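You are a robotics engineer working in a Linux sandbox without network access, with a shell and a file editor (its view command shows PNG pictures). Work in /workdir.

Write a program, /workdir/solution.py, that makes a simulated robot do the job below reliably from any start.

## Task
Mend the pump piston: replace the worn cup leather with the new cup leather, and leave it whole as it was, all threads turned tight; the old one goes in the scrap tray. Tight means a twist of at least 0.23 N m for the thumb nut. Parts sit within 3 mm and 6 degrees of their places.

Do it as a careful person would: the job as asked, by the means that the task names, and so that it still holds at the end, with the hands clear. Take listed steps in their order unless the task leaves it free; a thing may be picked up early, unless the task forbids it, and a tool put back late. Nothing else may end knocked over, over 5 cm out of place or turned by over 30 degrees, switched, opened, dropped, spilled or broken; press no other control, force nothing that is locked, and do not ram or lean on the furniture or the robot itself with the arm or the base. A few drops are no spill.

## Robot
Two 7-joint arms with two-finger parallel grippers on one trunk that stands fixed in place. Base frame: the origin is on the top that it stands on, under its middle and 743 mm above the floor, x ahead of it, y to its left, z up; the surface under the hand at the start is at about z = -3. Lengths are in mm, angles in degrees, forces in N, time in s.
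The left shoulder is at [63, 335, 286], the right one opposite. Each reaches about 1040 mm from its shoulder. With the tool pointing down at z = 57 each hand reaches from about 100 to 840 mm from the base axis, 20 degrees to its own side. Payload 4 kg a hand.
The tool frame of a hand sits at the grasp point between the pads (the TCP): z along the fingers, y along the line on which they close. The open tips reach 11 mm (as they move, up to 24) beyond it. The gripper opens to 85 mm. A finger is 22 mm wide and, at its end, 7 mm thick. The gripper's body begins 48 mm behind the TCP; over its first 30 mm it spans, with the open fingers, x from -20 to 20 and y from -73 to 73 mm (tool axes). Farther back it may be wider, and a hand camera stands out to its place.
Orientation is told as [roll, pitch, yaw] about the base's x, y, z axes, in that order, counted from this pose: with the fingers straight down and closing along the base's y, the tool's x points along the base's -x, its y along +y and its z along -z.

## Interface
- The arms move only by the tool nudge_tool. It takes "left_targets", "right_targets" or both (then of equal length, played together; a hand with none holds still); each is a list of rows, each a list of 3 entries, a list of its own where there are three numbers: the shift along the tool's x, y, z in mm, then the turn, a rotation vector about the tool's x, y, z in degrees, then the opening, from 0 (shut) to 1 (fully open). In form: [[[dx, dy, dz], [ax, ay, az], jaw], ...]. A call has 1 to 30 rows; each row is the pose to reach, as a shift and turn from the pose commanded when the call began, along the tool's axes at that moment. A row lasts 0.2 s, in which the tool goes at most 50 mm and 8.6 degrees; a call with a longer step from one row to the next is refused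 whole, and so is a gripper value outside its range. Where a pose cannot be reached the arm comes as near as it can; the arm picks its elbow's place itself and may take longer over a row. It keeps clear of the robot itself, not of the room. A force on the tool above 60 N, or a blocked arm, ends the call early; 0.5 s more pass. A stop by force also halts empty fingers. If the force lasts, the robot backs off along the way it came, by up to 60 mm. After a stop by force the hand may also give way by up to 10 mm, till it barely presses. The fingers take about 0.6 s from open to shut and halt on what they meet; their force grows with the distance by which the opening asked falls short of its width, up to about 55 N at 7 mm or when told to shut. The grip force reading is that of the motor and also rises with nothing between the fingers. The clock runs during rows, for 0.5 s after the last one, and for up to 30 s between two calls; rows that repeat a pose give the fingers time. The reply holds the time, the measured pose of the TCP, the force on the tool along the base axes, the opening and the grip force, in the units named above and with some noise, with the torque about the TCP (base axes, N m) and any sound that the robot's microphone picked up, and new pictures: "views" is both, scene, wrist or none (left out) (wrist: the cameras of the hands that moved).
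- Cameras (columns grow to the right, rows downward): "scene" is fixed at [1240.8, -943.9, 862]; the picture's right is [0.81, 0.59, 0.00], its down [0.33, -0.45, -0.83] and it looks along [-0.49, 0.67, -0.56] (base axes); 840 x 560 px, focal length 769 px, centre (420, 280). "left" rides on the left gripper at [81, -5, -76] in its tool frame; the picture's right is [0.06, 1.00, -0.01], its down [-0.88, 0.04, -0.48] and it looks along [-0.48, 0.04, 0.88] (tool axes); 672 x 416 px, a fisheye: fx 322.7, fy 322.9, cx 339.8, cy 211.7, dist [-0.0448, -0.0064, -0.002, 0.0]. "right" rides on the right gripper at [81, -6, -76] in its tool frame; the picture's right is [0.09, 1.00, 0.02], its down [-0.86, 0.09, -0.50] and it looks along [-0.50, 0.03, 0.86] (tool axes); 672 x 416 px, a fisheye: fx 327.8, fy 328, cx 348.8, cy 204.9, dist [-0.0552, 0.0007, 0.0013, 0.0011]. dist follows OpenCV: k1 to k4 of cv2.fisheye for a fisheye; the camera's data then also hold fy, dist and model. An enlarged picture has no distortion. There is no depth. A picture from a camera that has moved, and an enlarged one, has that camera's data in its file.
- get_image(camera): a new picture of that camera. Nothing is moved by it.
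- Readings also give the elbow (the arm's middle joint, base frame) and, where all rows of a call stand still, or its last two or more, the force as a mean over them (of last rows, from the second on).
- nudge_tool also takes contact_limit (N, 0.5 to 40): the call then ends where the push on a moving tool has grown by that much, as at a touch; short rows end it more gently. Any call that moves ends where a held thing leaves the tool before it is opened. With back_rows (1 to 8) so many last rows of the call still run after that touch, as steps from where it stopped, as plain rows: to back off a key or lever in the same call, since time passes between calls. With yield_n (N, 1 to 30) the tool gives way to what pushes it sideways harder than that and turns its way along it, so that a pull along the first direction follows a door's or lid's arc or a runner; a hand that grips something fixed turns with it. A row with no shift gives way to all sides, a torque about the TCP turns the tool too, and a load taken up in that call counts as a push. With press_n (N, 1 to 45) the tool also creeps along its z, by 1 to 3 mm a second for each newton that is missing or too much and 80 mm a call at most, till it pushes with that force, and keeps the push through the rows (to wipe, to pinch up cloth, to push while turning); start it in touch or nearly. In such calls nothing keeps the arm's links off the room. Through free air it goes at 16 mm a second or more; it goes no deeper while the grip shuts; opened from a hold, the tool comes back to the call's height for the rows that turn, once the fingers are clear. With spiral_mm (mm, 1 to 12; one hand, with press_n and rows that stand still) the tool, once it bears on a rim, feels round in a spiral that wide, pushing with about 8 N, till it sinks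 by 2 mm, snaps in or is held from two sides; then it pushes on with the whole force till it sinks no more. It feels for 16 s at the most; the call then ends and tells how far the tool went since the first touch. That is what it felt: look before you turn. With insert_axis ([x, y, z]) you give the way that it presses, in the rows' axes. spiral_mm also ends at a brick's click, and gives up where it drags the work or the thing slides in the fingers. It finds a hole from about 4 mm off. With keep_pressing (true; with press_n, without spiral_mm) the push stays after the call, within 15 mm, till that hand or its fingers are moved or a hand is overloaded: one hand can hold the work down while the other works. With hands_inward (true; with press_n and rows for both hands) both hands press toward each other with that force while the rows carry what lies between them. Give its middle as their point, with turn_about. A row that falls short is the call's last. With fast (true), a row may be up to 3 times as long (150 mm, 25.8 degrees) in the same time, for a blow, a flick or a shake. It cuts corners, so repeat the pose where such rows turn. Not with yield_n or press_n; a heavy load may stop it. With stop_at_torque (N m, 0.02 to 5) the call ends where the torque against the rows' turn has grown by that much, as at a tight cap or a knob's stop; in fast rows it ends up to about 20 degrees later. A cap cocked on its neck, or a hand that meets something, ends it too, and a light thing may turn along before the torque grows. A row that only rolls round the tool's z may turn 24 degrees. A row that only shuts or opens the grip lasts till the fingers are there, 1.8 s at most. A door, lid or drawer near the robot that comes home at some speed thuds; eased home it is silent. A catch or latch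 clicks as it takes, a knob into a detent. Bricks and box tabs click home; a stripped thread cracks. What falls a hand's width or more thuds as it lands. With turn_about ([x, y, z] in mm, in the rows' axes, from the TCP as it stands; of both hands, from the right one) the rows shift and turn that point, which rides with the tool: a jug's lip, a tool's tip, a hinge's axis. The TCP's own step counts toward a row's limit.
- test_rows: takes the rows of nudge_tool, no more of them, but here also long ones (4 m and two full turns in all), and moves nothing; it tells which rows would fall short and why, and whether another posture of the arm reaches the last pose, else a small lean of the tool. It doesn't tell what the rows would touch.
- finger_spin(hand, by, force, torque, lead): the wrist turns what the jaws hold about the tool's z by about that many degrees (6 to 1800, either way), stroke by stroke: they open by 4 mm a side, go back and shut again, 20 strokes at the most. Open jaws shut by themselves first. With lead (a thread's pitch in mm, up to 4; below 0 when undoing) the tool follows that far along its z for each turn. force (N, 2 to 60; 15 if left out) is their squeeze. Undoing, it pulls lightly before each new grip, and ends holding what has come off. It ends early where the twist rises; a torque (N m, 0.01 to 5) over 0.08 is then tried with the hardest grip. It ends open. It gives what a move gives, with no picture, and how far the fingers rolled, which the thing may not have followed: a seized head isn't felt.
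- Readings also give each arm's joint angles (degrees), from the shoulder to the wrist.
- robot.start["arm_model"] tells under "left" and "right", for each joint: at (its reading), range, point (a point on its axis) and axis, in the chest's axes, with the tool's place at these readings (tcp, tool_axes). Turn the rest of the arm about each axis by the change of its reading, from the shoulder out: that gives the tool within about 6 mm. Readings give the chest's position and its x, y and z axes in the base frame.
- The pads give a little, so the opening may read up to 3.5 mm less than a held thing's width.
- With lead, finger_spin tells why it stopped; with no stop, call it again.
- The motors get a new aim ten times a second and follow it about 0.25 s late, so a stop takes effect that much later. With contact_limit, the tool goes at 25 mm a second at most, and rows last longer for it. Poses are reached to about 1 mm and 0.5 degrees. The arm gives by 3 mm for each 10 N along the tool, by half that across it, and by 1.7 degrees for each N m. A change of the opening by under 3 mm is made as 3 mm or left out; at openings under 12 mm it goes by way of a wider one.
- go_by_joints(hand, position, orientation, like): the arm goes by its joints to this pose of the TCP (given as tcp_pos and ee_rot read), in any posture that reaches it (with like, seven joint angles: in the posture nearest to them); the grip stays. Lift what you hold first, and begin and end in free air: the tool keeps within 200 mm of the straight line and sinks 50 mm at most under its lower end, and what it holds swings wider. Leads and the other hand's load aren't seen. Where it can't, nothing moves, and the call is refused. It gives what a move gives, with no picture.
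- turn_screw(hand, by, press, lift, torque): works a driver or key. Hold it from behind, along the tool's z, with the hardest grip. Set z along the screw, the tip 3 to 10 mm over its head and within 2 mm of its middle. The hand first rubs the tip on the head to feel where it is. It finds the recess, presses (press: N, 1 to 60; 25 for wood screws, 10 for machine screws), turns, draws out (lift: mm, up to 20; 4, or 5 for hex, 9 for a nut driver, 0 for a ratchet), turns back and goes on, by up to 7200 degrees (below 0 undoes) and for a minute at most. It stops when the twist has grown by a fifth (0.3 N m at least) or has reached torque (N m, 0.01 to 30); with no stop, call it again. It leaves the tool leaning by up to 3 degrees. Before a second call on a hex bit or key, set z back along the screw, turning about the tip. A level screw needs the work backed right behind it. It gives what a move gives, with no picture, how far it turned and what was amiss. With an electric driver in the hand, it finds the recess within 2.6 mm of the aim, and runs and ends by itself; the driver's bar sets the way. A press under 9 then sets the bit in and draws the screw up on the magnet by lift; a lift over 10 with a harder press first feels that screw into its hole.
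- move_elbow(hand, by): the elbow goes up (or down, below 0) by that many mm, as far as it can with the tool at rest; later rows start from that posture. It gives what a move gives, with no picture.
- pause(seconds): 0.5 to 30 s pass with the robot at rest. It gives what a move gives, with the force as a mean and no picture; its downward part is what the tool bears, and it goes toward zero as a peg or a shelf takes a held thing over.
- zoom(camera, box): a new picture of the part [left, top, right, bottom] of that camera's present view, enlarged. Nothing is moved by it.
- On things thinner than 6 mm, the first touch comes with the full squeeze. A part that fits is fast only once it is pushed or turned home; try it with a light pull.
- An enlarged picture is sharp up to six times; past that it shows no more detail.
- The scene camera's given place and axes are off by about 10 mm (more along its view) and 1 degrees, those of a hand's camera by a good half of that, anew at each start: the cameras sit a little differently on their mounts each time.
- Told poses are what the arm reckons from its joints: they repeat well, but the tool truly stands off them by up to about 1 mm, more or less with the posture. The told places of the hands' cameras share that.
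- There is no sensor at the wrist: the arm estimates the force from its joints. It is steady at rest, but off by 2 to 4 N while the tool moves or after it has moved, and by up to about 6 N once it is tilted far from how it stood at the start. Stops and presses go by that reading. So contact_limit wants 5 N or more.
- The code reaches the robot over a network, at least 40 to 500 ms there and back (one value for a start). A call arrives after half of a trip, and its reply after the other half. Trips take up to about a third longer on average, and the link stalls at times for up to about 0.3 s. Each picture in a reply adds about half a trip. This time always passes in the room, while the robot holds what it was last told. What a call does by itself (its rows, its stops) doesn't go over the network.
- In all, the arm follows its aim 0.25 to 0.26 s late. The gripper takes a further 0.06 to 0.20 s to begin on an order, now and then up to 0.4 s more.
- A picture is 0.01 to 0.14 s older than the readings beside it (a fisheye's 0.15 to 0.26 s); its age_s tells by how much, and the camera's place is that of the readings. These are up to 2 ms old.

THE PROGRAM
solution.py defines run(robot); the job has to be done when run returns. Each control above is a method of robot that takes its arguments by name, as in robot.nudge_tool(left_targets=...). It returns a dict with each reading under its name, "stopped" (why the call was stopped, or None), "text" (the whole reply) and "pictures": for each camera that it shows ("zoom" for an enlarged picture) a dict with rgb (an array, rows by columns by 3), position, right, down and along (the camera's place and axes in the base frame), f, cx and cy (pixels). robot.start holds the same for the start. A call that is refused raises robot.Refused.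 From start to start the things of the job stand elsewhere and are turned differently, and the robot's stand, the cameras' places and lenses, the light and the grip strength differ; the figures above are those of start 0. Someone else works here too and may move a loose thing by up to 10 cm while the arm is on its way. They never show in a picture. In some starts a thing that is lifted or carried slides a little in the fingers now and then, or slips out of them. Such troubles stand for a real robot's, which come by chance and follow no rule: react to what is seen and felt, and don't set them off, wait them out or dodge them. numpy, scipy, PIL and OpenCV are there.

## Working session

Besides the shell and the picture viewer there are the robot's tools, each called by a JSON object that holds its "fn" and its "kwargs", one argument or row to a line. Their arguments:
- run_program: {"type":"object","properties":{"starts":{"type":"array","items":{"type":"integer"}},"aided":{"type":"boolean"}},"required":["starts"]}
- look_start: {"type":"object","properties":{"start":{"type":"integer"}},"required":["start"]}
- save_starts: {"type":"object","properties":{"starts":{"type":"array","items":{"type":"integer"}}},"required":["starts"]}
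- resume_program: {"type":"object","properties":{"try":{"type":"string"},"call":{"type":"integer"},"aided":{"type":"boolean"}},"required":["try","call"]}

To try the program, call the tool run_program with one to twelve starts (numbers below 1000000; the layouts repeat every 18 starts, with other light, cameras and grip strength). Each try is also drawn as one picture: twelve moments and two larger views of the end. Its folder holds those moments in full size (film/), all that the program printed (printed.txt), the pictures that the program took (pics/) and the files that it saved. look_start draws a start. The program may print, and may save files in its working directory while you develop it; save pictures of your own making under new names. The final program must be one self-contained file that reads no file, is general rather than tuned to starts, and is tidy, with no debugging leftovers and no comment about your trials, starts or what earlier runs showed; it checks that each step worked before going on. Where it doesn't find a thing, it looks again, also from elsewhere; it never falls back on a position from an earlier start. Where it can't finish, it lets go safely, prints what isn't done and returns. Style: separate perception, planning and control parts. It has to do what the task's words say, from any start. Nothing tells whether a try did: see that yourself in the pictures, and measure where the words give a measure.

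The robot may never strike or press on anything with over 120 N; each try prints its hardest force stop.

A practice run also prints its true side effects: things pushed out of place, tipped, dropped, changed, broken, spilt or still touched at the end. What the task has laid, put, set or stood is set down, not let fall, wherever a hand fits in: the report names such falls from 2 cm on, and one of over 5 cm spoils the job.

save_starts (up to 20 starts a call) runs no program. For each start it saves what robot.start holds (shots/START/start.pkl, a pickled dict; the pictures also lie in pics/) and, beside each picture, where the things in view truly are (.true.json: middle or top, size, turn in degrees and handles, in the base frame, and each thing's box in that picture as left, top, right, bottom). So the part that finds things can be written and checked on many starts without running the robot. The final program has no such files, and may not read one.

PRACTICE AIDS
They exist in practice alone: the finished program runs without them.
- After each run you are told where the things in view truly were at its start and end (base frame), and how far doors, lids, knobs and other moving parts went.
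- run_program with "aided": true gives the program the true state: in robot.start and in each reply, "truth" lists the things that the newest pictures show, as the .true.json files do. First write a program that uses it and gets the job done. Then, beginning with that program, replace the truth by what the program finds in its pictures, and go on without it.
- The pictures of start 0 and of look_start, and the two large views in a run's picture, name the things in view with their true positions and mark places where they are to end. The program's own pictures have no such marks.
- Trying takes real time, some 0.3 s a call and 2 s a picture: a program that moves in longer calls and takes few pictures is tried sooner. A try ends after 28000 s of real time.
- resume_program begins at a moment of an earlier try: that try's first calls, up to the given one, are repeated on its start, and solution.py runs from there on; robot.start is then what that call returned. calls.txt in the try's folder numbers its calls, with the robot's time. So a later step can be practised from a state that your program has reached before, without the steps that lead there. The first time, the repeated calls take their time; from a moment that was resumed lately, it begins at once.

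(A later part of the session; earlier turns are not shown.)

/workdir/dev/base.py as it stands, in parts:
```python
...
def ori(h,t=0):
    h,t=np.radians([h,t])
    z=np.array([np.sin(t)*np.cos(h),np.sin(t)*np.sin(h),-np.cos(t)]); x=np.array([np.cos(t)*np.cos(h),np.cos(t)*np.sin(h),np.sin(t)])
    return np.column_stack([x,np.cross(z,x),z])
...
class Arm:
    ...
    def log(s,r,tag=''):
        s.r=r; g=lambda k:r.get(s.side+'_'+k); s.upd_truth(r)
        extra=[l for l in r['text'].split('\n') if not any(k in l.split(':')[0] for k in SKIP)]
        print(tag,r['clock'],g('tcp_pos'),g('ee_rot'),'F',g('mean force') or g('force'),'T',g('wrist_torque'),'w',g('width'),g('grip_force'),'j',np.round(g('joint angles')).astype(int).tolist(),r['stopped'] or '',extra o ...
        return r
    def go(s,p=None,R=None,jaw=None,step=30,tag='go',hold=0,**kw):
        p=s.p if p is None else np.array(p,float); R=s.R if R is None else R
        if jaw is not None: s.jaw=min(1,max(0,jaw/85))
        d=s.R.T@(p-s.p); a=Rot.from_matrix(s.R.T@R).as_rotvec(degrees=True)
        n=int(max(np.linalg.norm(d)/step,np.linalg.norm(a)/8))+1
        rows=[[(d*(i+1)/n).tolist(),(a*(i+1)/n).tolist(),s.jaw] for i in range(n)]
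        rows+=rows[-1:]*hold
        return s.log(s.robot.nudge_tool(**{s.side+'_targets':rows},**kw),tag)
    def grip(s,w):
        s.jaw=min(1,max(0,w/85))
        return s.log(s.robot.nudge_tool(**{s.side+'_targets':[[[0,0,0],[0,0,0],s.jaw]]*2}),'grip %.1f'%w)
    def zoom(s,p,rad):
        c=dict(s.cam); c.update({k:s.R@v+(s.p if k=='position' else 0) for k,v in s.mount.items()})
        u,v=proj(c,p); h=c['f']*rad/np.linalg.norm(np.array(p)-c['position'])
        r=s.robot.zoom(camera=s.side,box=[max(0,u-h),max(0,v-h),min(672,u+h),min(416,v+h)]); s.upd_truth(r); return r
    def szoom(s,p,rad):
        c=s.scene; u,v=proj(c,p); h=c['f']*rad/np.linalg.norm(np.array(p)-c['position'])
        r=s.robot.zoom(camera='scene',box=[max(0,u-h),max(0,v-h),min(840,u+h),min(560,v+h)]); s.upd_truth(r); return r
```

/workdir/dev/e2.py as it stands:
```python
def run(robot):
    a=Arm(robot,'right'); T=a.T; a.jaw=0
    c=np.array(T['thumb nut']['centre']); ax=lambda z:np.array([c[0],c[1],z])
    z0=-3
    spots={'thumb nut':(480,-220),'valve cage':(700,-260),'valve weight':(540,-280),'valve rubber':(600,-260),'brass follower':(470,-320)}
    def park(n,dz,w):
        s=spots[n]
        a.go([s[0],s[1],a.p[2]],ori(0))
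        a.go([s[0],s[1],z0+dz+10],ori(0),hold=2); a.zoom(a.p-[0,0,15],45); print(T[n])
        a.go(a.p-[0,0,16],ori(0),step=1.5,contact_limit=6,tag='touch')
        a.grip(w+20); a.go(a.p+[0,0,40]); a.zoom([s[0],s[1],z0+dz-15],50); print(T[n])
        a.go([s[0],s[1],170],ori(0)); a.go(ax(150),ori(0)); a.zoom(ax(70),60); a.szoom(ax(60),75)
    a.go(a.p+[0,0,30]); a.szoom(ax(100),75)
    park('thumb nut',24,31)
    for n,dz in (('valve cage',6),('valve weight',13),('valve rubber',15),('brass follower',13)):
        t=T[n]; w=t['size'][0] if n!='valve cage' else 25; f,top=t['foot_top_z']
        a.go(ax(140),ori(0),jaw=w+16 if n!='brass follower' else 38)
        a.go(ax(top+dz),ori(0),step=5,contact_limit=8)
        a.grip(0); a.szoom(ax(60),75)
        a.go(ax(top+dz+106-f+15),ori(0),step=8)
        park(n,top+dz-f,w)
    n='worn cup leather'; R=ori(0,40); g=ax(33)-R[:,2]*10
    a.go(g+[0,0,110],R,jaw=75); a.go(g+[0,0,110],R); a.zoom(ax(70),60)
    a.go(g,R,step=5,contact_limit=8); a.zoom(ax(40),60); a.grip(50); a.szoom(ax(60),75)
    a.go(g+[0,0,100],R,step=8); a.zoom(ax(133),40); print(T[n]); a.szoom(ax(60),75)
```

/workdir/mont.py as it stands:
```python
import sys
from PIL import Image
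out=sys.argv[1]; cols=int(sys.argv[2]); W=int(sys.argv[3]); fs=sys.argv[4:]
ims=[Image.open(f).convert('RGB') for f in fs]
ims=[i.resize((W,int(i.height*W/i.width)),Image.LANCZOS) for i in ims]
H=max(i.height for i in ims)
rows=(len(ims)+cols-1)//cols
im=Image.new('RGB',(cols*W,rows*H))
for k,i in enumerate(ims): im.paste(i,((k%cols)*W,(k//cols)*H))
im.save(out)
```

```bash
cd /workdir; python3 - <<'EOF'
s=open('dev/e2.py').read()
s=s.replace("a.szoom(ax(100),75)\n","a.szoom(ax(100),75); a.go(R=ori(110)); a.go(R=ori(0))\n")
open('dev/e2.py','w').write(s)
s=open('dev/base.py').read()
s=s.replace("n=int(max(np.linalg.norm(d)/step,np.linalg.norm(a)/8))+1","n=min(30-hold,int(max(np.linalg.norm(d)/step,np.linalg.norm(a)/8))+1)")
open('dev/base.py','w').write(s)
EOF
cat dev/base.py dev/e2.py > solution.py
```

```text
(no output)
```

{"fn": "resume_program", "kwargs": {
  "try": "003_start0",
  "call": 14,
  "aided": true
}}

```text
start 0: the program ran to its end; ended at 405 s after 91 calls; force stops 0; side effects: none; picture: runs/006_start0/film.png
truly, at the start (base frame, mm): new cup leather middle [551.0, 51.0, 5.0], turned -109.0 degrees; brass follower middle [589.0, -119.0, 39.0], turned -5.0 degrees; valve rubber middle [589.0, -119.0, 54.0], turned -5.0 degrees; valve weight middle [589.0, -119.0, 64.0], turned -5.0 degrees; valve cage middle [589.0, -119.0, 62.0], turned -5.0 degrees; thumb nut middle [589.0, -119.0, 99.0], turned -5.0 degrees; worn cup leather middle [589.0, -119.0, 32.0], turned -5.0 degrees; scrap tray top [878.0, -144.0, 0.0], turned 3.0 degrees; pump piston leaflet middle [517.0, 223.0, 139.0], turned -7.0 degrees; firebrick middle [342.0, -280.0, 8.0], turned -23.0 degrees
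truly, at the end (base frame, mm): new cup leather middle [551.0, 51.0, 5.0], turned -109.0 degrees; brass follower middle [470.0, -320.0, 12.0], turned -6.0 degrees; valve rubber middle [600.0, -261.0, 0.0], turned -7.0 degrees; valve weight middle [541.0, -280.0, 3.0], turned -5.0 degrees; valve cage middle [700.0, -260.0, 26.0], turned -6.0 degrees; thumb nut middle [481.0, -220.0, 4.0], turned 165.0 degrees; worn cup leather middle [470.0, -320.0, 5.0], turned -6.0 degrees; scrap tray top [878.0, -144.0, 0.0], turned 3.0 degrees; firebrick middle [342.0, -280.0, 8.0], turned -23.0 degrees; scrap tray middle [878.0, -144.0, 8.0], turned 3.0 degrees; pump piston leaflet middle [517.0, 223.0, 139.0], turned -7.0 degrees
, -0.3, -0.9] T [0.11, -0.26, -0.18] w 26.7 54.8 j [22, 42, 1, 72, -1, 65, -21]  
go 375.6 [469.8, -319.5, 156.0] [0.0, 0.1, -179.9] F [-1.6, -1.3, -0.6] T [0.33, -0.28, 0.05] w 26.7 54.3 j [2, 24, 1, 107, -1, 49, 0]  
go 377.6 [470.4, -320.0, 42.8] [0.0, 0.0, -179.9] F [-0.91, -0.05, -1.47] T [0.05, -0.22, 0.07] w 26.7 55.0 j [2, 37, 1, 113, -1, 30, 0]  
{'name': 'brass follower', 'centre': [470.0, -320.0, 18.0], 'size': [45.0, 45.0, 23.0], 'yaw': -6.0, 'tilt': 1, 'foot_top_z': [6.0, 30.0]}
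touch 380.4 [470.4, -319.8, 36.2] [0.1, -0.1, -179.9] F [-0.2, -1.6, 1.3] T [0.28, -0.07, 0.12] w 26.7 55.1 j [2, 38, 1, 113, -1, 30, 0] stopped in row 8 (right hand): the force on the tool changed by as much as was asked; the commanded pose now lies on the row's line, as far along as the tool got ["stopped in row 8 (right hand): the force on the tool changed by as much as was asked; the commanded pose now lies on the row's line, as far along as the tool got"]
grip 65.0 382.0 [470.3, -319.8, 36.1] [0.1, -0.1, -179.9] F [-0.37, -1.61, 1.06] T [0.29, -0.14, 0.11] w 64.7 0.1 j [2, 38, 1, 113, -1, 30, 0]  
go 383.1 [469.9, -319.8, 76.2] [0.1, 0.0, -179.9] F [0.2, -0.8, 0.2] T [0.17, -0.09, -0.01] w 64.7 0.0 j [2, 32, 1, 112, -1, 36, 0]  
{'name': 'brass follower', 'centre': [470.0, -320.0, 12.0], 'size': [45.0, 45.0, 23.0], 'yaw': -6.0, 'tilt': 0, 'foot_top_z': [0.0, 23.0]}
go 385.2 [470.2, -320.6, 170.6] [0.1, 0.2, 179.6] F [0.5, -0.3, 0.3] T [0.17, -0.08, -0.05] w 64.7 0.0 j [2, 23, 1, 106, -1, 52, -1]  
go 388.3 [588.4, -119.4, 151.1] [-0.4, -0.3, -179.9] F [-0.7, -1.0, 1.0] T [0.06, -0.2, -0.25] w 64.7 0.0 j [22, 43, 0, 73, -1, 65, -21]  
go 392.0 [582.5, -119.1, 150.1] [0.2, 40.2, -179.8] F [0.0, -0.4, 3.0] T [0.13, 0.27, 0.14] w 74.9 0.0 j [61, 35, 39, 117, 18, 0, -52]  
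go 392.9 [582.4, -117.8, 150.0] [0.2, 40.1, -179.8] F [-1.3, 0.0, 2.0] T [0.05, -0.08, 0.06] w 74.9 0.0 j [61, 35, 39, 117, 18, 0, -52]  
go 398.6 [582.5, -118.9, 40.9] [-0.2, 39.8, 179.8] F [-2.1, -1.8, 2.3] T [0.25, -0.06, 0.34] w 74.9 0.1 j [60, 52, 39, 120, 15, -17, -58]  
grip 50.0 400.6 [582.4, -119.1, 40.7] [-0.2, 39.8, 179.8] F [-2.07, -1.57, 2.27] T [0.22, -0.08, 0.33] w 50.2 0.1 j [60, 52, 39, 120, 15, -17, -58]  
go 404.4 [582.6, -118.3, 141.2] [-0.3, 39.8, 179.8] F [-0.2, -0.5, 1.6] T [0.16, 0.15, -0.03] w 50.2 0.1 j [60, 36, 38, 117, 19, -2, -53]  
{'name': 'worn cup leather', 'centre': [470.0, -320.0, 5.0], 'size': [55.0, 55.0, 16.0], 'yaw': -6.0, 'tilt': 0, 'foot_top_z': [-3.0, 13.0]}
```

```bash
cd /workdir; sed 's/stopped in row.*/STOP/' runs/006_start0/printed.txt | cut -c1-150 | sed -n '12,56p'; ls runs/006_start0/pics/*zoom.png | wc -l; python3 - <<'EOF'
import glob,json,os
fs=sorted(glob.glob('runs/006_start0/pics/*zoom.png'))
W=[f for f in fs if json.load(open(f[:-3]+'json'))['position'][2]<600]
S=[f for f in fs if f not in W]
print([f[-12:-9] for f in W],[f[-12:-9] for f in S])
os.system('python3 mont.py pics/a.png 6 330 '+' '.join(W))
from PIL import Image
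im=Image.new('RGB',(6*300,2*480))
for k,f in enumerate(S[:12]):
    im.paste(Image.open(f).crop((270,20,570,500)),((k%6)*300,(k//6)*480))
im.save('pics/b.png')
EOF
```

```text
go 289.9 [588.5, -118.9, 148.3] [0.1, 0.1, -179.9] F [-0.1, -0.2, 0.5] T [-0.01, -0.16, -0.12] w 51.5 0.1 j [23, 43, 2, 73, -1, 64, -21]  
go 292.2 [588.6, -118.8, 141.2] [0.1, 0.2, -179.9] F [-0.9, -1.3, 0.9] T [0.24, -0.23, 0.08] w 41.6 0.0 j [23, 43, 2, 74, -1, 63, -21]  
go 295.1 [589.9, -118.4, 104.1] [-0.1, -0.2, -179.9] F [0.1, 0.2, 1.4] T [0.0, -0.12, -0.01] w 41.6 0.3 j [22, 46, 1, 75, -1, 59, -20] STOP
grip 0.0 296.7 [589.9, -118.4, 106.1] [-0.2, -0.1, -179.9] F [0.0, 0.02, 3.35] T [-0.04, -0.15, -0.12] w 20.8 55.0 j [22, 46, 1, 76, -1, 59, -20]  
go 299.9 [588.4, -119.3, 183.8] [-0.1, -0.2, -179.9] F [-1.4, -0.7, -1.6] T [0.3, -0.18, -0.13] w 20.8 54.8 j [22, 41, 2, 70, -1, 70, -21]  
go 302.1 [700.0, -260.5, 184.3] [0.3, 0.0, 179.7] F [-1.6, -1.2, -0.7] T [0.15, -0.42, -0.17] w 20.8 54.8 j [7, 52, 2, 47, -2, 81, -6]  
go 304.1 [699.1, -259.3, 71.8] [0.0, 0.1, -179.8] F [-1.08, -0.5, -2.33] T [0.04, -0.43, -0.08] w 20.8 54.5 j [7, 58, 2, 57, -2, 66, -5]  
{'name': 'valve cage', 'centre': [699.0, -260.0, 28.0], 'size': [45.0, 45.0, 59.0], 'yaw': -6.0, 'tilt': 0, 'foot_top_z': [-1.0, 58.0]}
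touch 306.5 [699.9, -259.3, 69.4] [0.0, 0.1, -179.9] F [0.4, -0.5, -2.0] T [0.04, -0.09, -0.05] w 20.8 54.4 j [7, 58, 2, 56, -2, 66, -5] STOP
grip 45.0 308.1 [700.0, -259.3, 69.4] [0.0, 0.1, -179.9] F [0.23, -0.2, -0.78] T [-0.02, -0.14, -0.06] w 45.2 0.1 j [7, 58, 2, 56, -2, 66, -5]  
go 309.3 [700.1, -259.5, 110.2] [0.0, 0.2, -179.9] F [-0.4, -0.8, 0.6] T [0.31, -0.08, -0.07] w 45.2 0.0 j [7, 55, 2, 54, -2, 70, -5]  
{'name': 'valve cage', 'centre': [700.0, -260.0, 26.0], 'size': [45.0, 45.0, 59.0], 'yaw': -6.0, 'tilt': 0, 'foot_top_z': [-3.0, 55.0]}
go 310.9 [700.0, -260.9, 170.1] [-0.2, -0.2, 179.6] F [-0.4, -1.6, 0.7] T [0.37, -0.12, -0.07] w 45.2 0.0 j [7, 53, 2, 48, -2, 79, -6]  
go 313.1 [588.2, -120.0, 149.1] [0.4, 0.1, -179.7] F [-1.4, -0.7, 3.0] T [0.2, -0.32, 0.02] w 45.2 0.1 j [23, 43, 2, 73, -1, 64, -21]  
go 315.4 [588.7, -117.6, 139.4] [-0.3, 0.0, -180.0] F [-1.3, 0.0, 0.9] T [0.07, -0.31, 0.0] w 41.2 0.1 j [22, 43, 1, 74, -1, 63, -21]  
go 318.6 [589.4, -119.4, 83.1] [-0.3, 0.0, -180.0] F [-1.5, -0.6, 1.0] T [0.2, -0.32, -0.02] w 41.2 0.1 j [22, 47, 1, 77, -2, 56, -20]  
grip 0.0 320.2 [589.4, -119.4, 83.1] [-0.3, 0.0, -180.0] F [-1.52, -0.44, 0.92] T [0.2, -0.33, -0.01] w 24.8 54.1 j [22, 47, 1, 77, -2, 56, -20]  
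go 323.0 [589.4, -119.0, 146.6] [0.2, -0.1, -180.0] F [-0.9, -0.8, 0.5] T [0.23, -0.23, -0.09] w 24.8 54.3 j [22, 43, 2, 73, -1, 64, -21]  
go 325.0 [538.7, -279.8, 146.6] [0.1, 0.0, -180.0] F [0.3, 0.6, 0.9] T [-0.12, 0.01, -0.01] w 24.8 54.9 j [7, 33, 1, 93, -1, 54, -5]  
go 327.0 [540.8, -280.0, 31.8] [0.2, -0.1, -180.0] F [-1.45, -0.72, -0.21] T [0.07, -0.3, 0.09] w 24.8 54.8 j [7, 44, 1, 98, -1, 38, -5]  
{'name': 'valve weight', 'centre': [540.0, -280.0, 13.0], 'size': [25.0, 25.0, 12.0], 'yaw': -5.0, 'tilt': 1, 'foot_top_z': [6.0, 19.0]}
touch 330.4 [541.5, -279.9, 21.7] [-0.1, 0.3, -180.0] F [0.3, 0.1, 2.1] T [-0.02, -0.07, 0.02] w 24.8 54.7 j [6, 45, 1, 99, -1, 36, -5] STOP
grip 45.0 331.9 [541.3, -280.0, 21.6] [-0.1, 0.3, -180.0] F [0.14, 0.07, 1.64] T [0.01, -0.08, 0.01] w 45.5 0.0 j [6, 45, 1, 99, -1, 36, -5]  
go 333.1 [540.6, -280.1, 61.7] [-0.1, 0.3, -180.0] F [-0.7, -1.4, 1.7] T [0.26, -0.18, 0.03] w 45.5 0.0 j [6, 40, 1, 98, -1, 41, -5]  
{'name': 'valve weight', 'centre': [541.0, -280.0, 3.0], 'size': [25.0, 25.0, 12.0], 'yaw': -5.0, 'tilt': 0, 'foot_top_z': [-3.0, 9.0]}
go 335.1 [540.8, -279.8, 170.7] [-0.2, -0.2, -180.0] F [0.5, -1.6, -0.2] T [0.22, -0.14, 0.0] w 45.5 0.1 j [6, 31, 1, 91, -1, 58, -5]  
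go 337.1 [589.6, -119.3, 148.6] [0.2, -0.1, -179.9] F [0.3, -1.0, 0.7] T [0.14, -0.2, 0.03] w 45.5 0.0 j [22, 43, 1, 72, -1, 65, -21]  
go 339.5 [588.1, -118.8, 140.5] [0.0, -0.1, -179.9] F [-0.6, -1.1, 0.5] T [0.27, -0.27, -0.02] w 51.5 0.1 j [22, 43, 1, 74, -1, 63, -21]  
go 343.1 [589.8, -118.3, 73.0] [-0.2, 0.2, 179.6] F [0.0, -0.8, 0.4] T [0.13, -0.33, 0.02] w 51.5 0.1 j [22, 48, 1, 78, -1, 54, -21]  
grip 0.0 345.1 [589.5, -119.3, 73.0] [-0.1, 0.0, 179.8] F [0.07, -0.51, 0.76] T [0.11, -0.2, -0.08] w 34.3 54.3 j [22, 48, 1, 77, -1, 54, -21]  
go 348.1 [589.0, -119.2, 144.2] [-0.1, 0.0, 179.8] F [-1.1, -1.3, 0.7] T [0.19, -0.23, -0.2] w 34.3 54.1 j [22, 43, 1, 73, -1, 64, -21]  
go 349.9 [599.9, -259.3, 143.7] [-0.1, 0.1, -179.8] F [-0.5, -1.1, 0.6] T [0.1, -0.16, 0.01] w 34.3 54.4 j [8, 40, 1, 80, -1, 60, -6]  
go 351.9 [600.5, -260.7, 30.5] [0.0, 0.1, -179.8] F [-1.34, -1.03, -0.12] T [0.14, -0.5, 0.06] w 34.3 55.0 j [8, 49, 1, 85, -1, 46, -6]  
{'name': 'valve rubber', 'centre': [600.0, -261.0, 12.0], 'size': [35.0, 35.0, 8.0], 'yaw': -6.0, 'tilt': 0, 'foot_top_z': [8.0, 16.0]}
touch 355.3 [600.6, -260.7, 19.7] [0.0, 0.0, 179.7] F [-1.1, -0.9, 2.5] T [0.23, -0.23, 0.18] w 34.3 54.7 j [8, 50, 1, 85, -1, 44, -7] STOP
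grip 55.0 356.7 [600.7, -260.7, 19.6] [0.0, 0.1, 179.7] F [-0.67, -0.82, 2.03] T [0.2, -0.25, 0.16] w 54.8 0.0 j [8, 50, 1, 85, -1, 44, -7]  
go 357.9 [600.1, -260.7, 59.7] [0.0, 0.1, 179.7] F [-1.2, -0.2, 0.4] T [0.1, -0.33, -0.09] w 54.8 0.0 j [8, 47, 1, 84, -1, 49, -7]  
{'name': 'valve rubber', 'centre': [600.0, -261.0, 0.0], 'size': [35.0, 35.0, 8.0], 'yaw': -7.0, 'tilt': 0, 'foot_top_z': [-3.0, 4.0]}
go 359.9 [600.6, -259.6, 170.8] [0.3, 0.0, -179.8] F [-0.5, -0.5, 1.0] T [0.13, -0.17, -0.11] w 54.8 0.0 j [8, 38, 1, 77, 0, 65, -7]  
go 361.6 [589.4, -118.6, 149.5] [0.4, -0.1, -179.9] F [-0.4, -1.2, 0.9] T [0.21, -0.21, -0.04] w 54.8 0.1 j [22, 43, 1, 72, 0, 65, -21]  
go 364.0 [588.9, -118.9, 139.9] [-0.6, 0.0, 179.6] F [-0.4, -0.5, 1.7] T [0.08, -0.14, 0.04] w 38.0 0.0 j [22, 43, 1, 74, -1, 63, -21]  
go 368.0 [589.0, -119.2, 62.8] [-0.1, 0.2, -179.9] F [-1.3, -0.6, 2.1] T [0.11, -0.21, 0.07] w 38.0 0.1 j [22, 49, 1, 78, -1, 53, -21]  
grip 0.0 369.6 [589.4, -118.8, 63.3] [0.1, -0.2, -179.9] F [-0.09, 0.23, 1.92] T [0.09, 0.0, -0.03] w 26.7 55.0 j [22, 49, 1, 77, -1, 54, -21]  
go 373.2 [588.7, -120.0, 156.4] [0.1, 0.0, -179.9] F [-1.2, -0.3, -0.9] T [0.11, -0.26, -0.18] w 26.7 54.8 j [22, 42, 1, 72, -1, 65, -21]  
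go 375.6 [469.8, -319.5, 156.0] [0.0, 0.1, -179.9] F [-1.6, -1.3, -0.6] T [0.33, -0.28, 0.05] w 26.7 54.3 j [2, 24, 1, 107, -1, 49, 0]  
30
['030', '035', '038', '048', '052', '055', '065', '069', '073', '082', '087', '090', '100', '104', '107', '111', '114', '118'] ['025', '039', '043', '056', '061', '074', '078', '091', '095', '108', '116', '119']
```

View /workdir/pics/a.png

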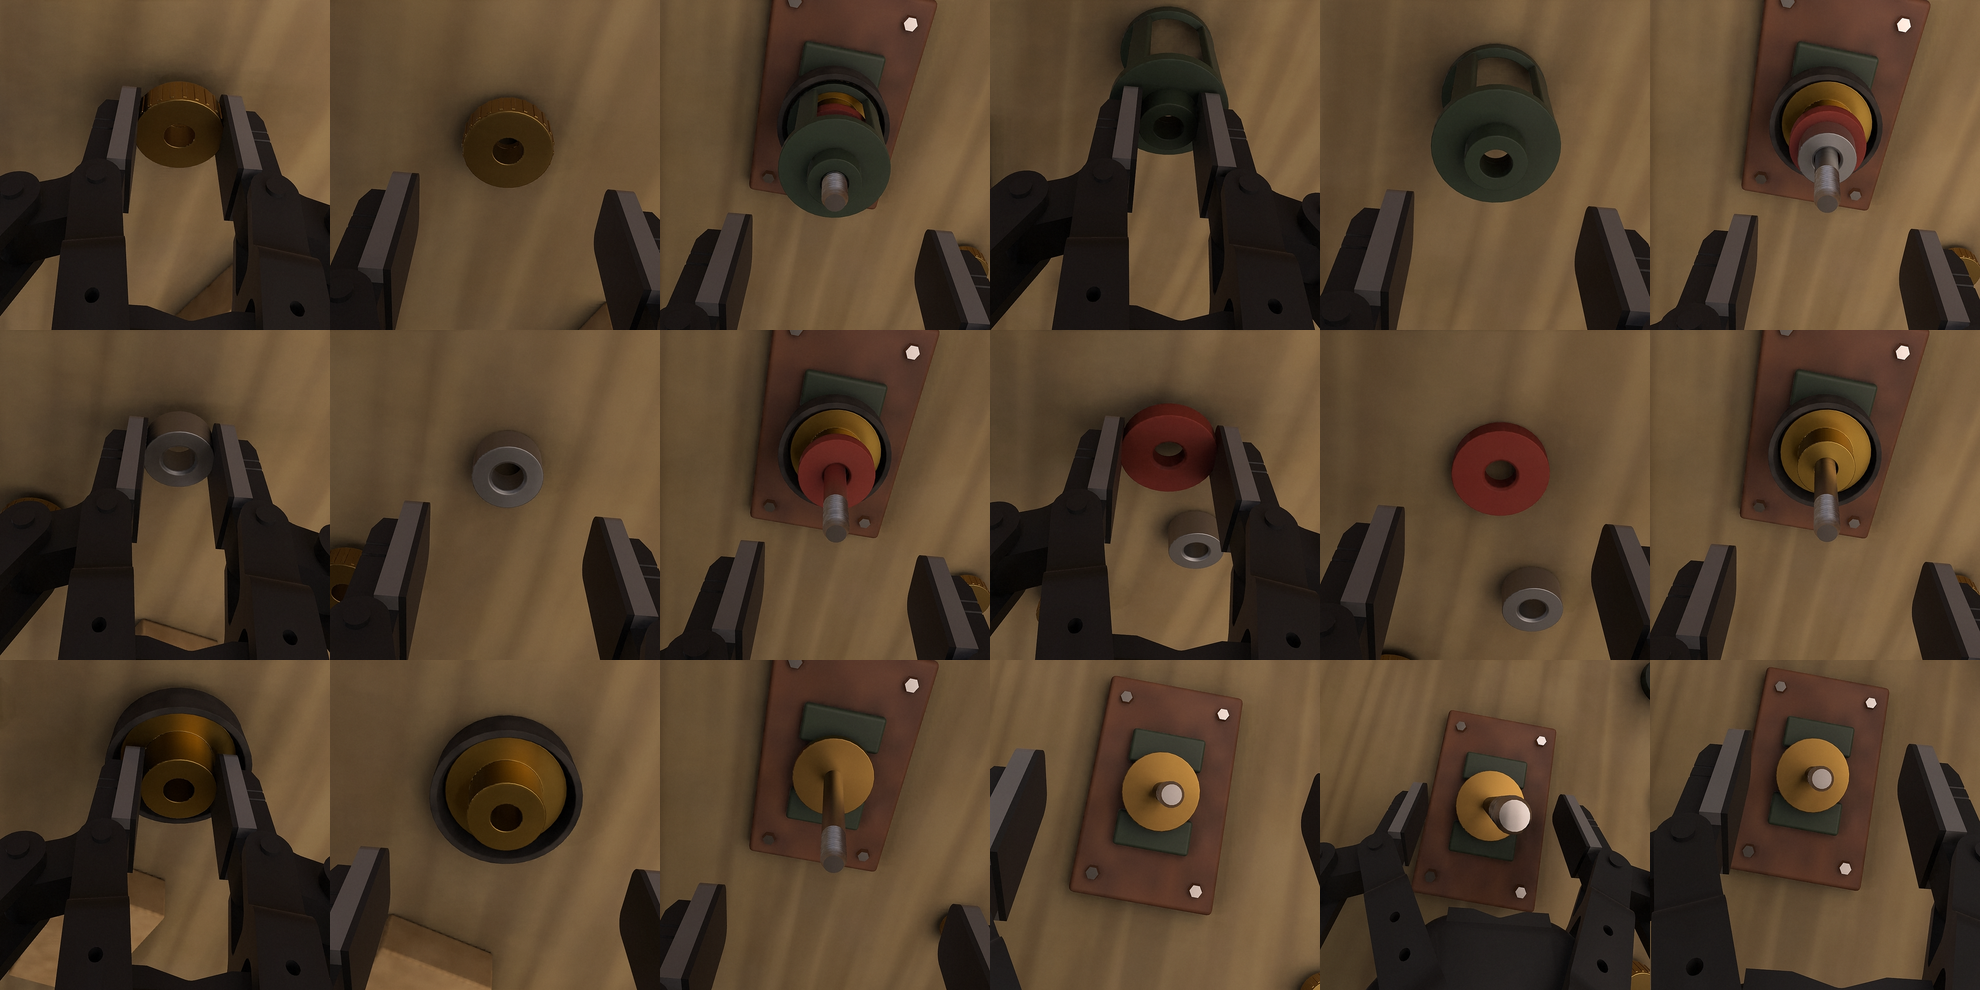

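View /workdir/pics/b.png

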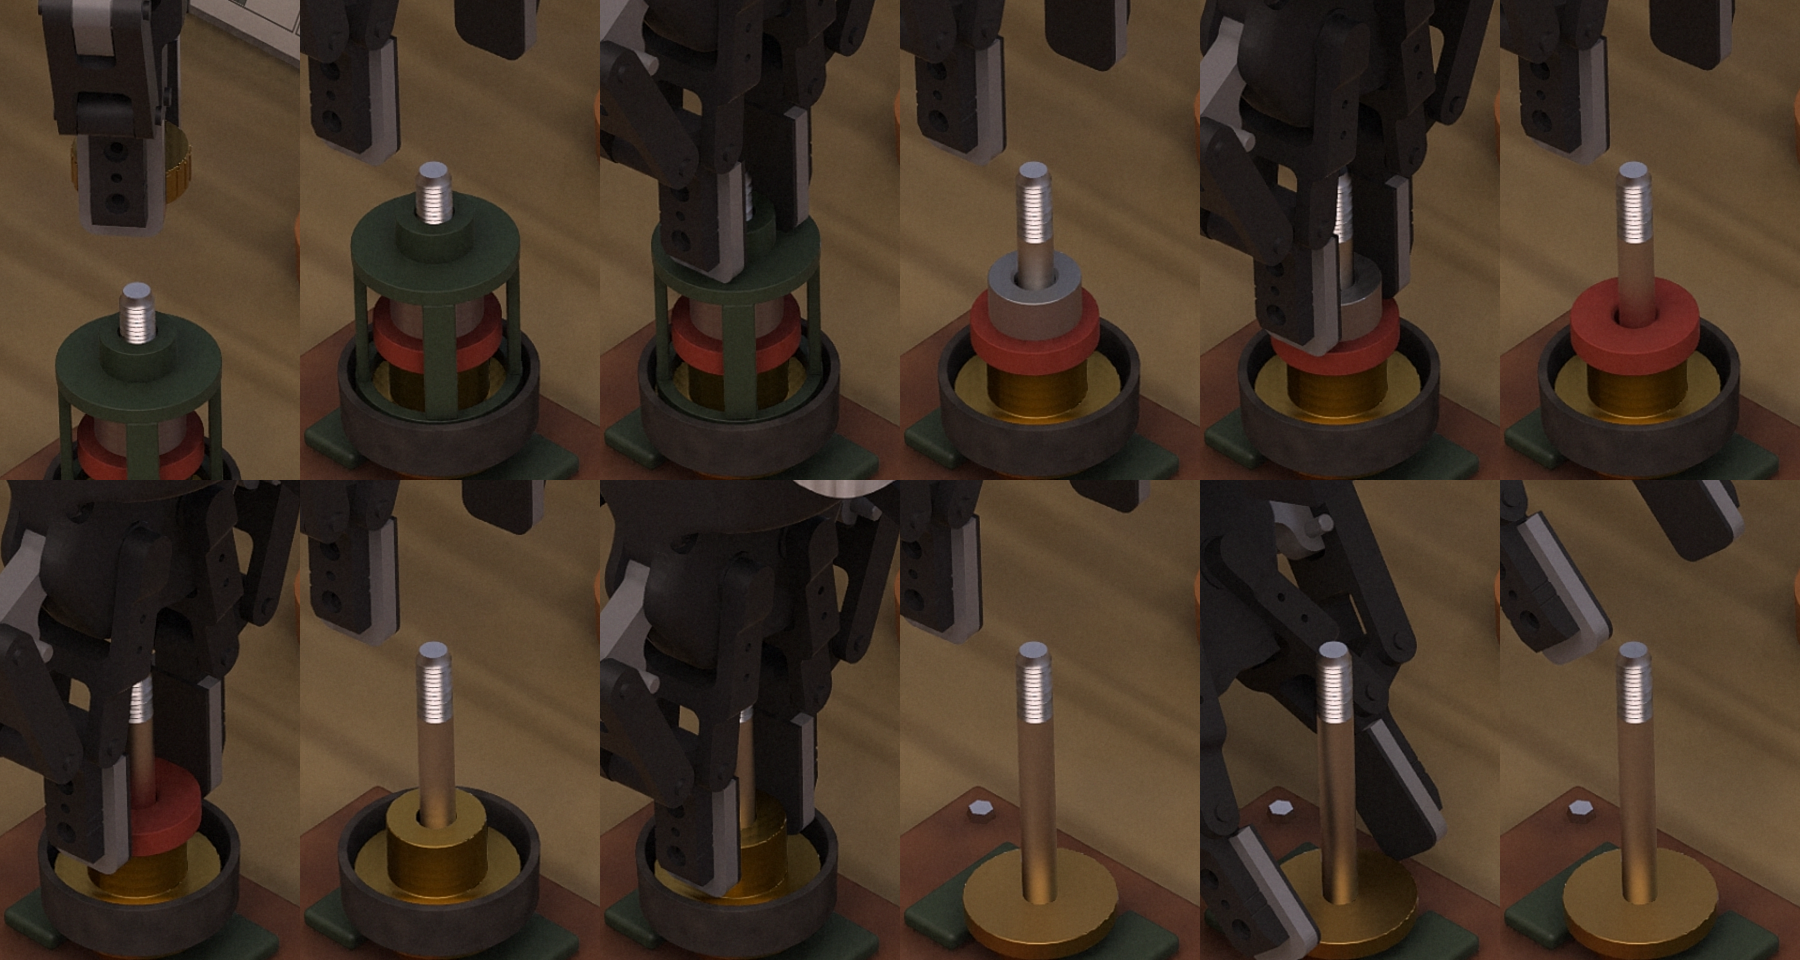

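```bash
cd /workdir; sed -n '80,112p' runs/006_start0/calls.txt | tr '\n' ';'; cat > dev/e3.py <<'EOF'
def run(robot):
    a=Arm(robot,'right'); T=a.T
    c=np.array([589,-119]); ax=lambda z:np.array([c[0],c[1],z])
    a.go(ax(67),ori(0),jaw=38,step=10); a.go(ax(67),ori(0)); a.grip(0)
    for i in range(10):
        a.log(robot.nudge_tool(right_targets=[[[0,0,-1],[0,0,0],0]]*3),'up'); 
    a.go(ax(100),ori(0)); a.szoom(ax(60),75)
    print(T['brass follower'],T['worn cup leather'])
EOF
cat dev/base.py dev/e3.py > solution.py
```

```text
80 364.0 s nudge_tool;81 368.0 s nudge_tool;82 369.6 s nudge_tool;83 369.8 s zoom;84 373.2 s nudge_tool;85 375.6 s nudge_tool;86 377.6 s nudge_tool;87 377.9 s zoom;88 380.4 s nudge_tool;89 382.0 s nudge_tool;90 383.1 s nudge_tool;91 383.4 s zoom;92 385.2 s nudge_tool;93 388.3 s nudge_tool;94 388.6 s zoom;95 389.0 s zoom;96 392.0 s nudge_tool;97 392.9 s nudge_tool;98 393.2 s zoom;99 398.6 s nudge_tool;100 398.9 s zoom;101 400.6 s nudge_tool;102 400.9 s zoom;103 404.4 s nudge_tool;104 404.7 s zoom;105 405.1 s zoom;
```

{"fn": "resume_program", "kwargs": {
  "try": "006_start0",
  "call": 80,
  "aided": true
}}

```text
start 0: the program ran to its end; ended at 385 s after 17 calls; force stops 0; side effects: piston follower is still touched; picture: runs/007_start0/film.png
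truly, at the start (base frame, mm): new cup leather middle [551.0, 51.0, 5.0], turned -109.0 degrees; brass follower middle [589.0, -119.0, 39.0], turned -5.0 degrees; valve rubber middle [589.0, -119.0, 54.0], turned -5.0 degrees; valve weight middle [589.0, -119.0, 64.0], turned -5.0 degrees; valve cage middle [589.0, -119.0, 62.0], turned -5.0 degrees; thumb nut middle [589.0, -119.0, 99.0], turned -5.0 degrees; worn cup leather middle [589.0, -119.0, 32.0], turned -5.0 degrees; scrap tray top [878.0, -144.0, 0.0], turned 3.0 degrees; pump piston leaflet middle [517.0, 223.0, 139.0], turned -7.0 degrees; firebrick middle [342.0, -280.0, 8.0], turned -23.0 degrees
truly, at the end (base frame, mm): new cup leather middle [551.0, 51.0, 5.0], turned -109.0 degrees; brass follower middle [589.0, -119.0, 72.0], turned -6.0 degrees; valve rubber middle [599.0, -261.0, 0.0], turned -7.0 degrees; valve weight middle [448.0, -296.0, 3.0], turned -13.0 degrees; valve cage middle [700.0, -260.0, 26.0], turned -6.0 degrees; thumb nut middle [481.0, -220.0, 4.0], turned 165.0 degrees; worn cup leather middle [589.0, -119.0, 65.0], turned -6.0 degrees; scrap tray top [878.0, -144.0, 0.0], turned 3.0 degrees; scrap tray middle [878.0, -144.0, 8.0], turned 3.0 degrees; firebrick middle [342.0, -280.0, 8.0], turned -23.0 degrees; pump piston leaflet middle [517.0, 223.0, 139.0], turned -7.0 degrees
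go 366.9 [589.0, -118.7, 66.6] [-0.2, -0.1, -180.0] F [-2.3, -0.7, -0.2] T [0.1, -0.42, 0.07] w 38.0 0.2 j [22, 49, 1, 78, -1, 54, -21]  
go 367.9 [589.6, -119.6, 68.0] [-0.2, -0.1, -180.0] F [-2.2, -0.4, 0.2] T [0.04, -0.37, -0.03] w 38.0 0.0 j [22, 49, 1, 78, -1, 54, -21]  
grip 0.0 369.3 [589.4, -119.1, 67.8] [-0.2, 0.0, -180.0] F [-0.49, 0.41, 1.03] T [0.01, -0.28, -0.07] w 26.7 55.1 j [22, 49, 1, 78, -1, 54, -21]  
up 370.7 [589.3, -119.1, 67.8] [-0.2, 0.0, -180.0] F [1.21, 0.94, 1.43] T [0.03, -0.27, -0.08] w 26.7 54.9 j [22, 49, 1, 78, -1, 54, -21]  
up 372.0 [589.3, -119.1, 68.1] [-0.2, -0.1, -180.0] F [-0.08, 0.29, 0.58] T [0.06, -0.26, -0.1] w 26.7 54.7 j [22, 49, 1, 78, -1, 54, -21]  
up 373.4 [589.4, -119.0, 69.8] [-0.2, -0.1, -180.0] F [-0.39, -0.71, -0.36] T [0.12, -0.18, -0.13] w 26.7 55.1 j [22, 49, 1, 78, -1, 54, -21]  
up 374.8 [589.3, -119.1, 71.3] [-0.2, -0.1, -180.0] F [-0.78, -0.15, -0.29] T [0.1, -0.21, -0.19] w 26.7 54.7 j [22, 48, 1, 77, -1, 54, -21]  
up 376.2 [589.2, -119.0, 71.7] [-0.2, -0.1, -180.0] F [-0.83, -0.09, -0.28] T [0.08, -0.21, -0.2] w 26.7 54.8 j [22, 48, 1, 77, -1, 54, -21]  
up 377.6 [589.2, -119.0, 73.1] [-0.2, -0.1, -180.0] F [-1.36, 0.04, -1.0] T [0.11, -0.27, -0.22] w 26.7 55.1 j [22, 48, 1, 77, -1, 54, -21]  
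up 379.0 [589.2, -119.0, 73.5] [-0.2, -0.1, -180.0] F [-1.38, 0.13, -1.07] T [0.13, -0.3, -0.23] w 26.7 55.1 j [22, 48, 1, 77, -1, 54, -21]  
up 380.4 [589.2, -119.0, 75.0] [-0.2, -0.1, -180.0] F [-0.63, -0.13, -1.04] T [0.17, -0.14, -0.25] w 26.7 54.8 j [22, 48, 1, 77, -1, 55, -21]  
up 381.8 [589.2, -119.0, 75.4] [-0.2, -0.1, -180.0] F [-0.49, -0.04, -1.13] T [0.16, -0.13, -0.25] w 26.7 54.9 j [22, 48, 1, 77, -1, 55, -21]  
up 383.2 [589.2, -118.9, 76.6] [-0.2, -0.1, -180.0] F [-0.56, -0.08, -1.09] T [0.13, -0.16, -0.24] w 26.7 54.3 j [22, 48, 1, 77, -1, 55, -21]  
go 384.2 [589.0, -118.9, 100.9] [0.1, 0.4, -180.0] F [2.2, 2.7, -0.3] T [-0.04, -0.25, -0.19] w 26.7 54.9 j [22, 46, 1, 76, 0, 58, -21]  
{'name': 'brass follower', 'centre': [589.0, -119.0, 72.0], 'size': [45.0, 45.0, 23.0], 'yaw': -6.0, 'tilt': 1, 'foot_top_z': [60.0, 84.0]} {'name': 'worn cup leather', 'centre': [589.0, -119.0, 65.0], 'size': [55.0, 55.0, 16.0], 'yaw': -6.0, 'tilt': 1, 'foot_top_z': [56.0, 74.0]}
```

```bash
cd /workdir; cat > dev/e4.py <<'EOF'
def run(robot):
    a=Arm(robot,'right'); T=a.T; b=Arm(robot,'left'); b.T=T
    c=np.array([589,-119]); ax=lambda z:np.array([c[0],c[1],z])
    S=a.scene['position']
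    p=np.array([560,-330,150.]); v=S-(p+[0,0,80]); v/=np.linalg.norm(v)
    z=np.array([0,0,-1.]); z-=v*(z@v); z/=np.linalg.norm(z)
    a.go(p,ori(30),jaw=85)
    y=v; R=np.column_stack([np.cross(y,z),y,z]); a.go(p,R); a.go(p,R); a.szoom(p-z*100,140)
    pickle.dump((a.p,a.R),open('pose1.pkl','wb'))
    x=v; R=np.column_stack([x,np.cross(z,x),z]); a.go(p,R); a.go(p,R); a.szoom(p-z*100,140)
    pickle.dump((a.p,a.R),open('pose2.pkl','wb')); a.grip(30); a.szoom(p-z*100,140)
    R=ori(60,75); g=ax(31)-R[:,2]*10
    a.go([540,-220,150],ori(30,40),jaw=80)
    a.go(g+[-40,-70,100],R); a.go(g-R[:,2]*60,R); a.go(g,R,step=5,contact_limit=10); a.go(g,R); a.grip(52); a.szoom(ax(60),100)
    b.r=a.r
    b.go([450,-30,350],ori(100),jaw=38); b.go(ax(250),ori(60)); b.go(ax(150),ori(60));b.go(ax(140),ori(60)); b.go(ax(64),ori(60),step=5,contact_limit=10); b.grip(0)
    a.szoom(ax(90),160)
    for i in range(14):
        r=b.log(robot.nudge_tool(left_targets=[[[0,0,-1.5],[0,0,0],0]]*3),'up'); print(r['right_mean force'],r['right_tcp_pos'])
        if abs(r['right_mean force'][2])<4 and i>5: break
    b.go(ax(160),ori(60),step=5); a.szoom(ax(90),160)
    print(T['brass follower'],T['worn cup leather'])
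EOF
cat dev/base.py dev/e4.py > solution.py
```

```text
(no output)
```

{"fn": "resume_program", "kwargs": {
  "try": "006_start0",
  "call": 80,
  "aided": true
}}

```text
start 0: the program crashed; ended at 409 s after 33 calls; force stops 0; side effects: piston worn is still touched; picture: runs/008_start0/film.png
truly, at the start (base frame, mm): new cup leather middle [551.0, 51.0, 5.0], turned -109.0 degrees; brass follower middle [589.0, -119.0, 39.0], turned -5.0 degrees; valve rubber middle [589.0, -119.0, 54.0], turned -5.0 degrees; valve weight middle [589.0, -119.0, 64.0], turned -5.0 degrees; valve cage middle [589.0, -119.0, 62.0], turned -5.0 degrees; thumb nut middle [589.0, -119.0, 99.0], turned -5.0 degrees; worn cup leather middle [589.0, -119.0, 32.0], turned -5.0 degrees; scrap tray top [878.0, -144.0, 0.0], turned 3.0 degrees; pump piston leaflet middle [517.0, 223.0, 139.0], turned -7.0 degrees; firebrick middle [342.0, -280.0, 8.0], turned -23.0 degrees
truly, at the end (base frame, mm): new cup leather middle [551.0, 51.0, 5.0], turned -109.0 degrees; brass follower middle [589.0, -119.0, 39.0], turned -6.0 degrees; valve rubber middle [599.0, -261.0, 0.0], turned -7.0 degrees; valve weight middle [448.0, -296.0, 3.0], turned -13.0 degrees; valve cage middle [700.0, -260.0, 26.0], turned -6.0 degrees; thumb nut middle [481.0, -220.0, 4.0], turned 165.0 degrees; worn cup leather middle [589.0, -119.0, 32.0], turned -6.0 degrees; scrap tray top [878.0, -144.0, 0.0], turned 3.0 degrees; firebrick middle [342.0, -280.0, 8.0], turned -23.0 degrees; scrap tray middle [878.0, -144.0, 8.0], turned 3.0 degrees; pump piston leaflet middle [517.0, 223.0, 139.0], turned -7.0 degrees
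396.5 [448.1, -28.8, 340.0] [0.3, -0.6, -78.4] F [1.1, -0.4, 0.4] T [0.07, 0.15, 0.07] w 38.3 0.0 j [15, 60, -106, 59, 71, 117, 176]  ['left hand out of reach, approached as far as the arm can: row 1 (row 1: joint 6, 7 at its end (1 is at the shoulder); short by 26.0 mm and 4.0 degrees)']
go 397.5 [449.5, -29.7, 334.9] [0.3, -0.7, -78.9] F [2.0, -0.6, 0.6] T [-0.03, 0.21, 0.13] w 38.3 0.1 j [15, 62, -108, 59, 73, 118, 176]  ['left hand out of reach, approached as far as the arm can: row 1 (row 1: joint 6, 7 at its end (1 is at the shoulder); short by 6.0 mm and 1.0 degrees)']
grip 0.0 399.1 [449.5, -29.8, 334.9] [0.3, -0.7, -78.8] F [1.99, -0.56, 0.53] T [-0.03, 0.21, 0.13] w 0.0 44.2 j [15, 62, -108, 59, 73, 118, 176]  
up 400.9 [449.3, -29.9, 335.8] [0.3, -0.7, -78.8] F [1.98, -0.36, 0.33] T [-0.04, 0.21, 0.07] w 0.0 43.7 j [15, 62, -108, 59, 72, 118, 176]  
[-0.28, -0.32, 0.03] [584.6, -127.5, 34.2]
up 402.3 [448.7, -30.1, 338.0] [0.3, -0.7, -78.8] F [2.66, -0.73, -0.12] T [0.11, 0.32, -0.11] w 0.0 43.7 j [16, 61, -108, 59, 72, 118, 176]  
[-0.29, -0.33, 0.05] [584.6, -127.5, 34.2]
up 404.5 [449.4, -29.5, 339.5] [0.5, -1.0, -78.5] F [2.74, -0.62, -0.23] T [0.12, 0.25, -0.14] w 0.0 43.7 j [15, 61, -108, 59, 72, 118, 175]  
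[-0.33, -0.36, 0.04] [584.6, -127.5, 34.2]
up 406.0 [449.1, -29.8, 340.4] [0.5, -1.0, -78.6] F [1.89, -1.11, -0.37] T [0.14, 0.13, -0.14] w 0.0 44.2 j [15, 61, -108, 59, 72, 118, 176]  
[-0.36, -0.39, 0.05] [584.6, -127.5, 34.2]
up 407.5 [448.4, -30.1, 341.7] [0.5, -1.0, -78.6] F [2.3, -1.47, 0.26] T [0.29, 0.27, -0.08] w 0.0 44.2 j [16, 61, -108, 58, 72, 118, 176]  
[-0.35, -0.42, 0.02] [584.6, -127.5, 34.2]
up 409.3 [447.7, -29.5, 341.5] [0.5, -1.0, -78.6] F [2.7, -1.8, 0.0] T [0.33, 0.27, -0.07] w 0.0 44.1 j [15, 61, -108, 59, 72, 118, 175]  ['left hand out of reach, approached as far as the arm can: row 1 (row 1: joint 6, 7 at its end (1 is at the shoulder); short by 3.0 mm and 0.0 degrees)']
Traceback (most recent call last):
  File "solution.py", line 72, in run
    r=b.log(robot.nudge_tool(left_targets=[[[0,0,-1.5],[0,0,0],0]]*3),'up'); print(r['right_mean force'],r['right_tcp_pos'])
                                                                                   ~^^^^^^^^^^^^^^^^^^^^
KeyError: 'right_mean force'
```

```bash
cd /workdir; sed 's/stopped in row.*/STOP/' runs/008_start0/printed.txt | cut -c1-170 | sed -n '7,12p'; tail -n 18 runs/008_start0/calls.txt | head -5; cat > dev/e5.py <<'EOF'
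def run(robot):
    a=Arm(robot,'right'); T=a.T; b=Arm(robot,'left'); b.T=T
    c=np.array([589,-119]); ax=lambda z:np.array([c[0],c[1],z])
    print(robot.test_rows(left_targets=[[[0,-100,0],[0,0,-90],1],[[-200,-200,100],[0,0,-200],1]]))
    print(robot.test_rows(left_targets=[[[0,-100,0],[0,0,90],1],[[-200,-200,100],[0,0,200],1]]))
    print(robot.test_rows(left_targets=[[[0,-100,0],[0,0,-90],1],[[-330,-250,100],[0,0,-200],1]]))
    b.go([450,-30,350],ori(-70),jaw=38); b.go(ax(280),ori(60)); b.go(ax(150),ori(60));b.go(ax(140),ori(60)); b.go(ax(64),ori(60),step=5,contact_limit=10); b.grip(0)
    a.szoom(ax(90),160)
    for i in range(14):
        r=b.log(robot.nudge_tool(left_targets=[[[0,0,-1.5],[0,0,0],0]]*3),'up'); print(r['right_force'],r['right_tcp_pos'])
        if abs(r['right_force'][2])<4 and i>5: break
    b.go(ax(160),ori(60),step=5); a.szoom(ax(90),160)
    print(T['brass follower'],T['worn cup leather'])
EOF
cat dev/base.py dev/e5.py > solution.py
```

```text
go 380.6 [539.7, -220.0, 150.5] [0.2, 39.9, -150.2] F [-0.1, -0.7, 1.7] T [0.02, 0.05, 0.23] w 79.9 0.0 j [18, 24, 21, 131, 67, -28, -45]  
go 382.6 [544.7, -197.6, 133.0] [0.0, 75.1, -119.5] F [0.4, 0.9, 0.7] T [0.1, 0.22, 0.29] w 79.9 0.0 j [-13, 55, 10, 122, 80, -83, -4]  
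go 384.0 [555.2, -177.2, 49.4] [0.2, 75.2, -119.9] F [0.5, 0.1, 1.8] T [0.0, 0.26, 0.33] w 79.9 0.1 j [-11, 68, 8, 117, 74, -84, 4]  
go 387.2 [584.9, -127.8, 32.8] [0.0, 75.0, -120.1] F [0.2, -0.7, 0.9] T [-0.04, 0.08, 0.34] w 79.9 0.1 j [-5, 70, 4, 113, 67, -80, 1]  
go 388.2 [584.6, -127.5, 34.2] [0.1, 75.0, -120.0] F [-0.4, -0.8, 0.2] T [0.06, 0.07, 0.19] w 79.9 0.0 j [-5, 70, 4, 113, 66, -80, 1]  
grip 52.0 389.6 [584.6, -127.5, 34.2] [0.2, 75.0, -120.0] F [-0.26, -0.7, 0.07] T [0.07, 0.06, 0.2] w 54.5 7.8 j [-5, 70, 4, 113, 66, -80, 1]  
96 384.0 s nudge_tool
97 387.2 s nudge_tool
98 388.2 s nudge_tool
99 389.6 s nudge_tool
100 389.9 s zoom
```

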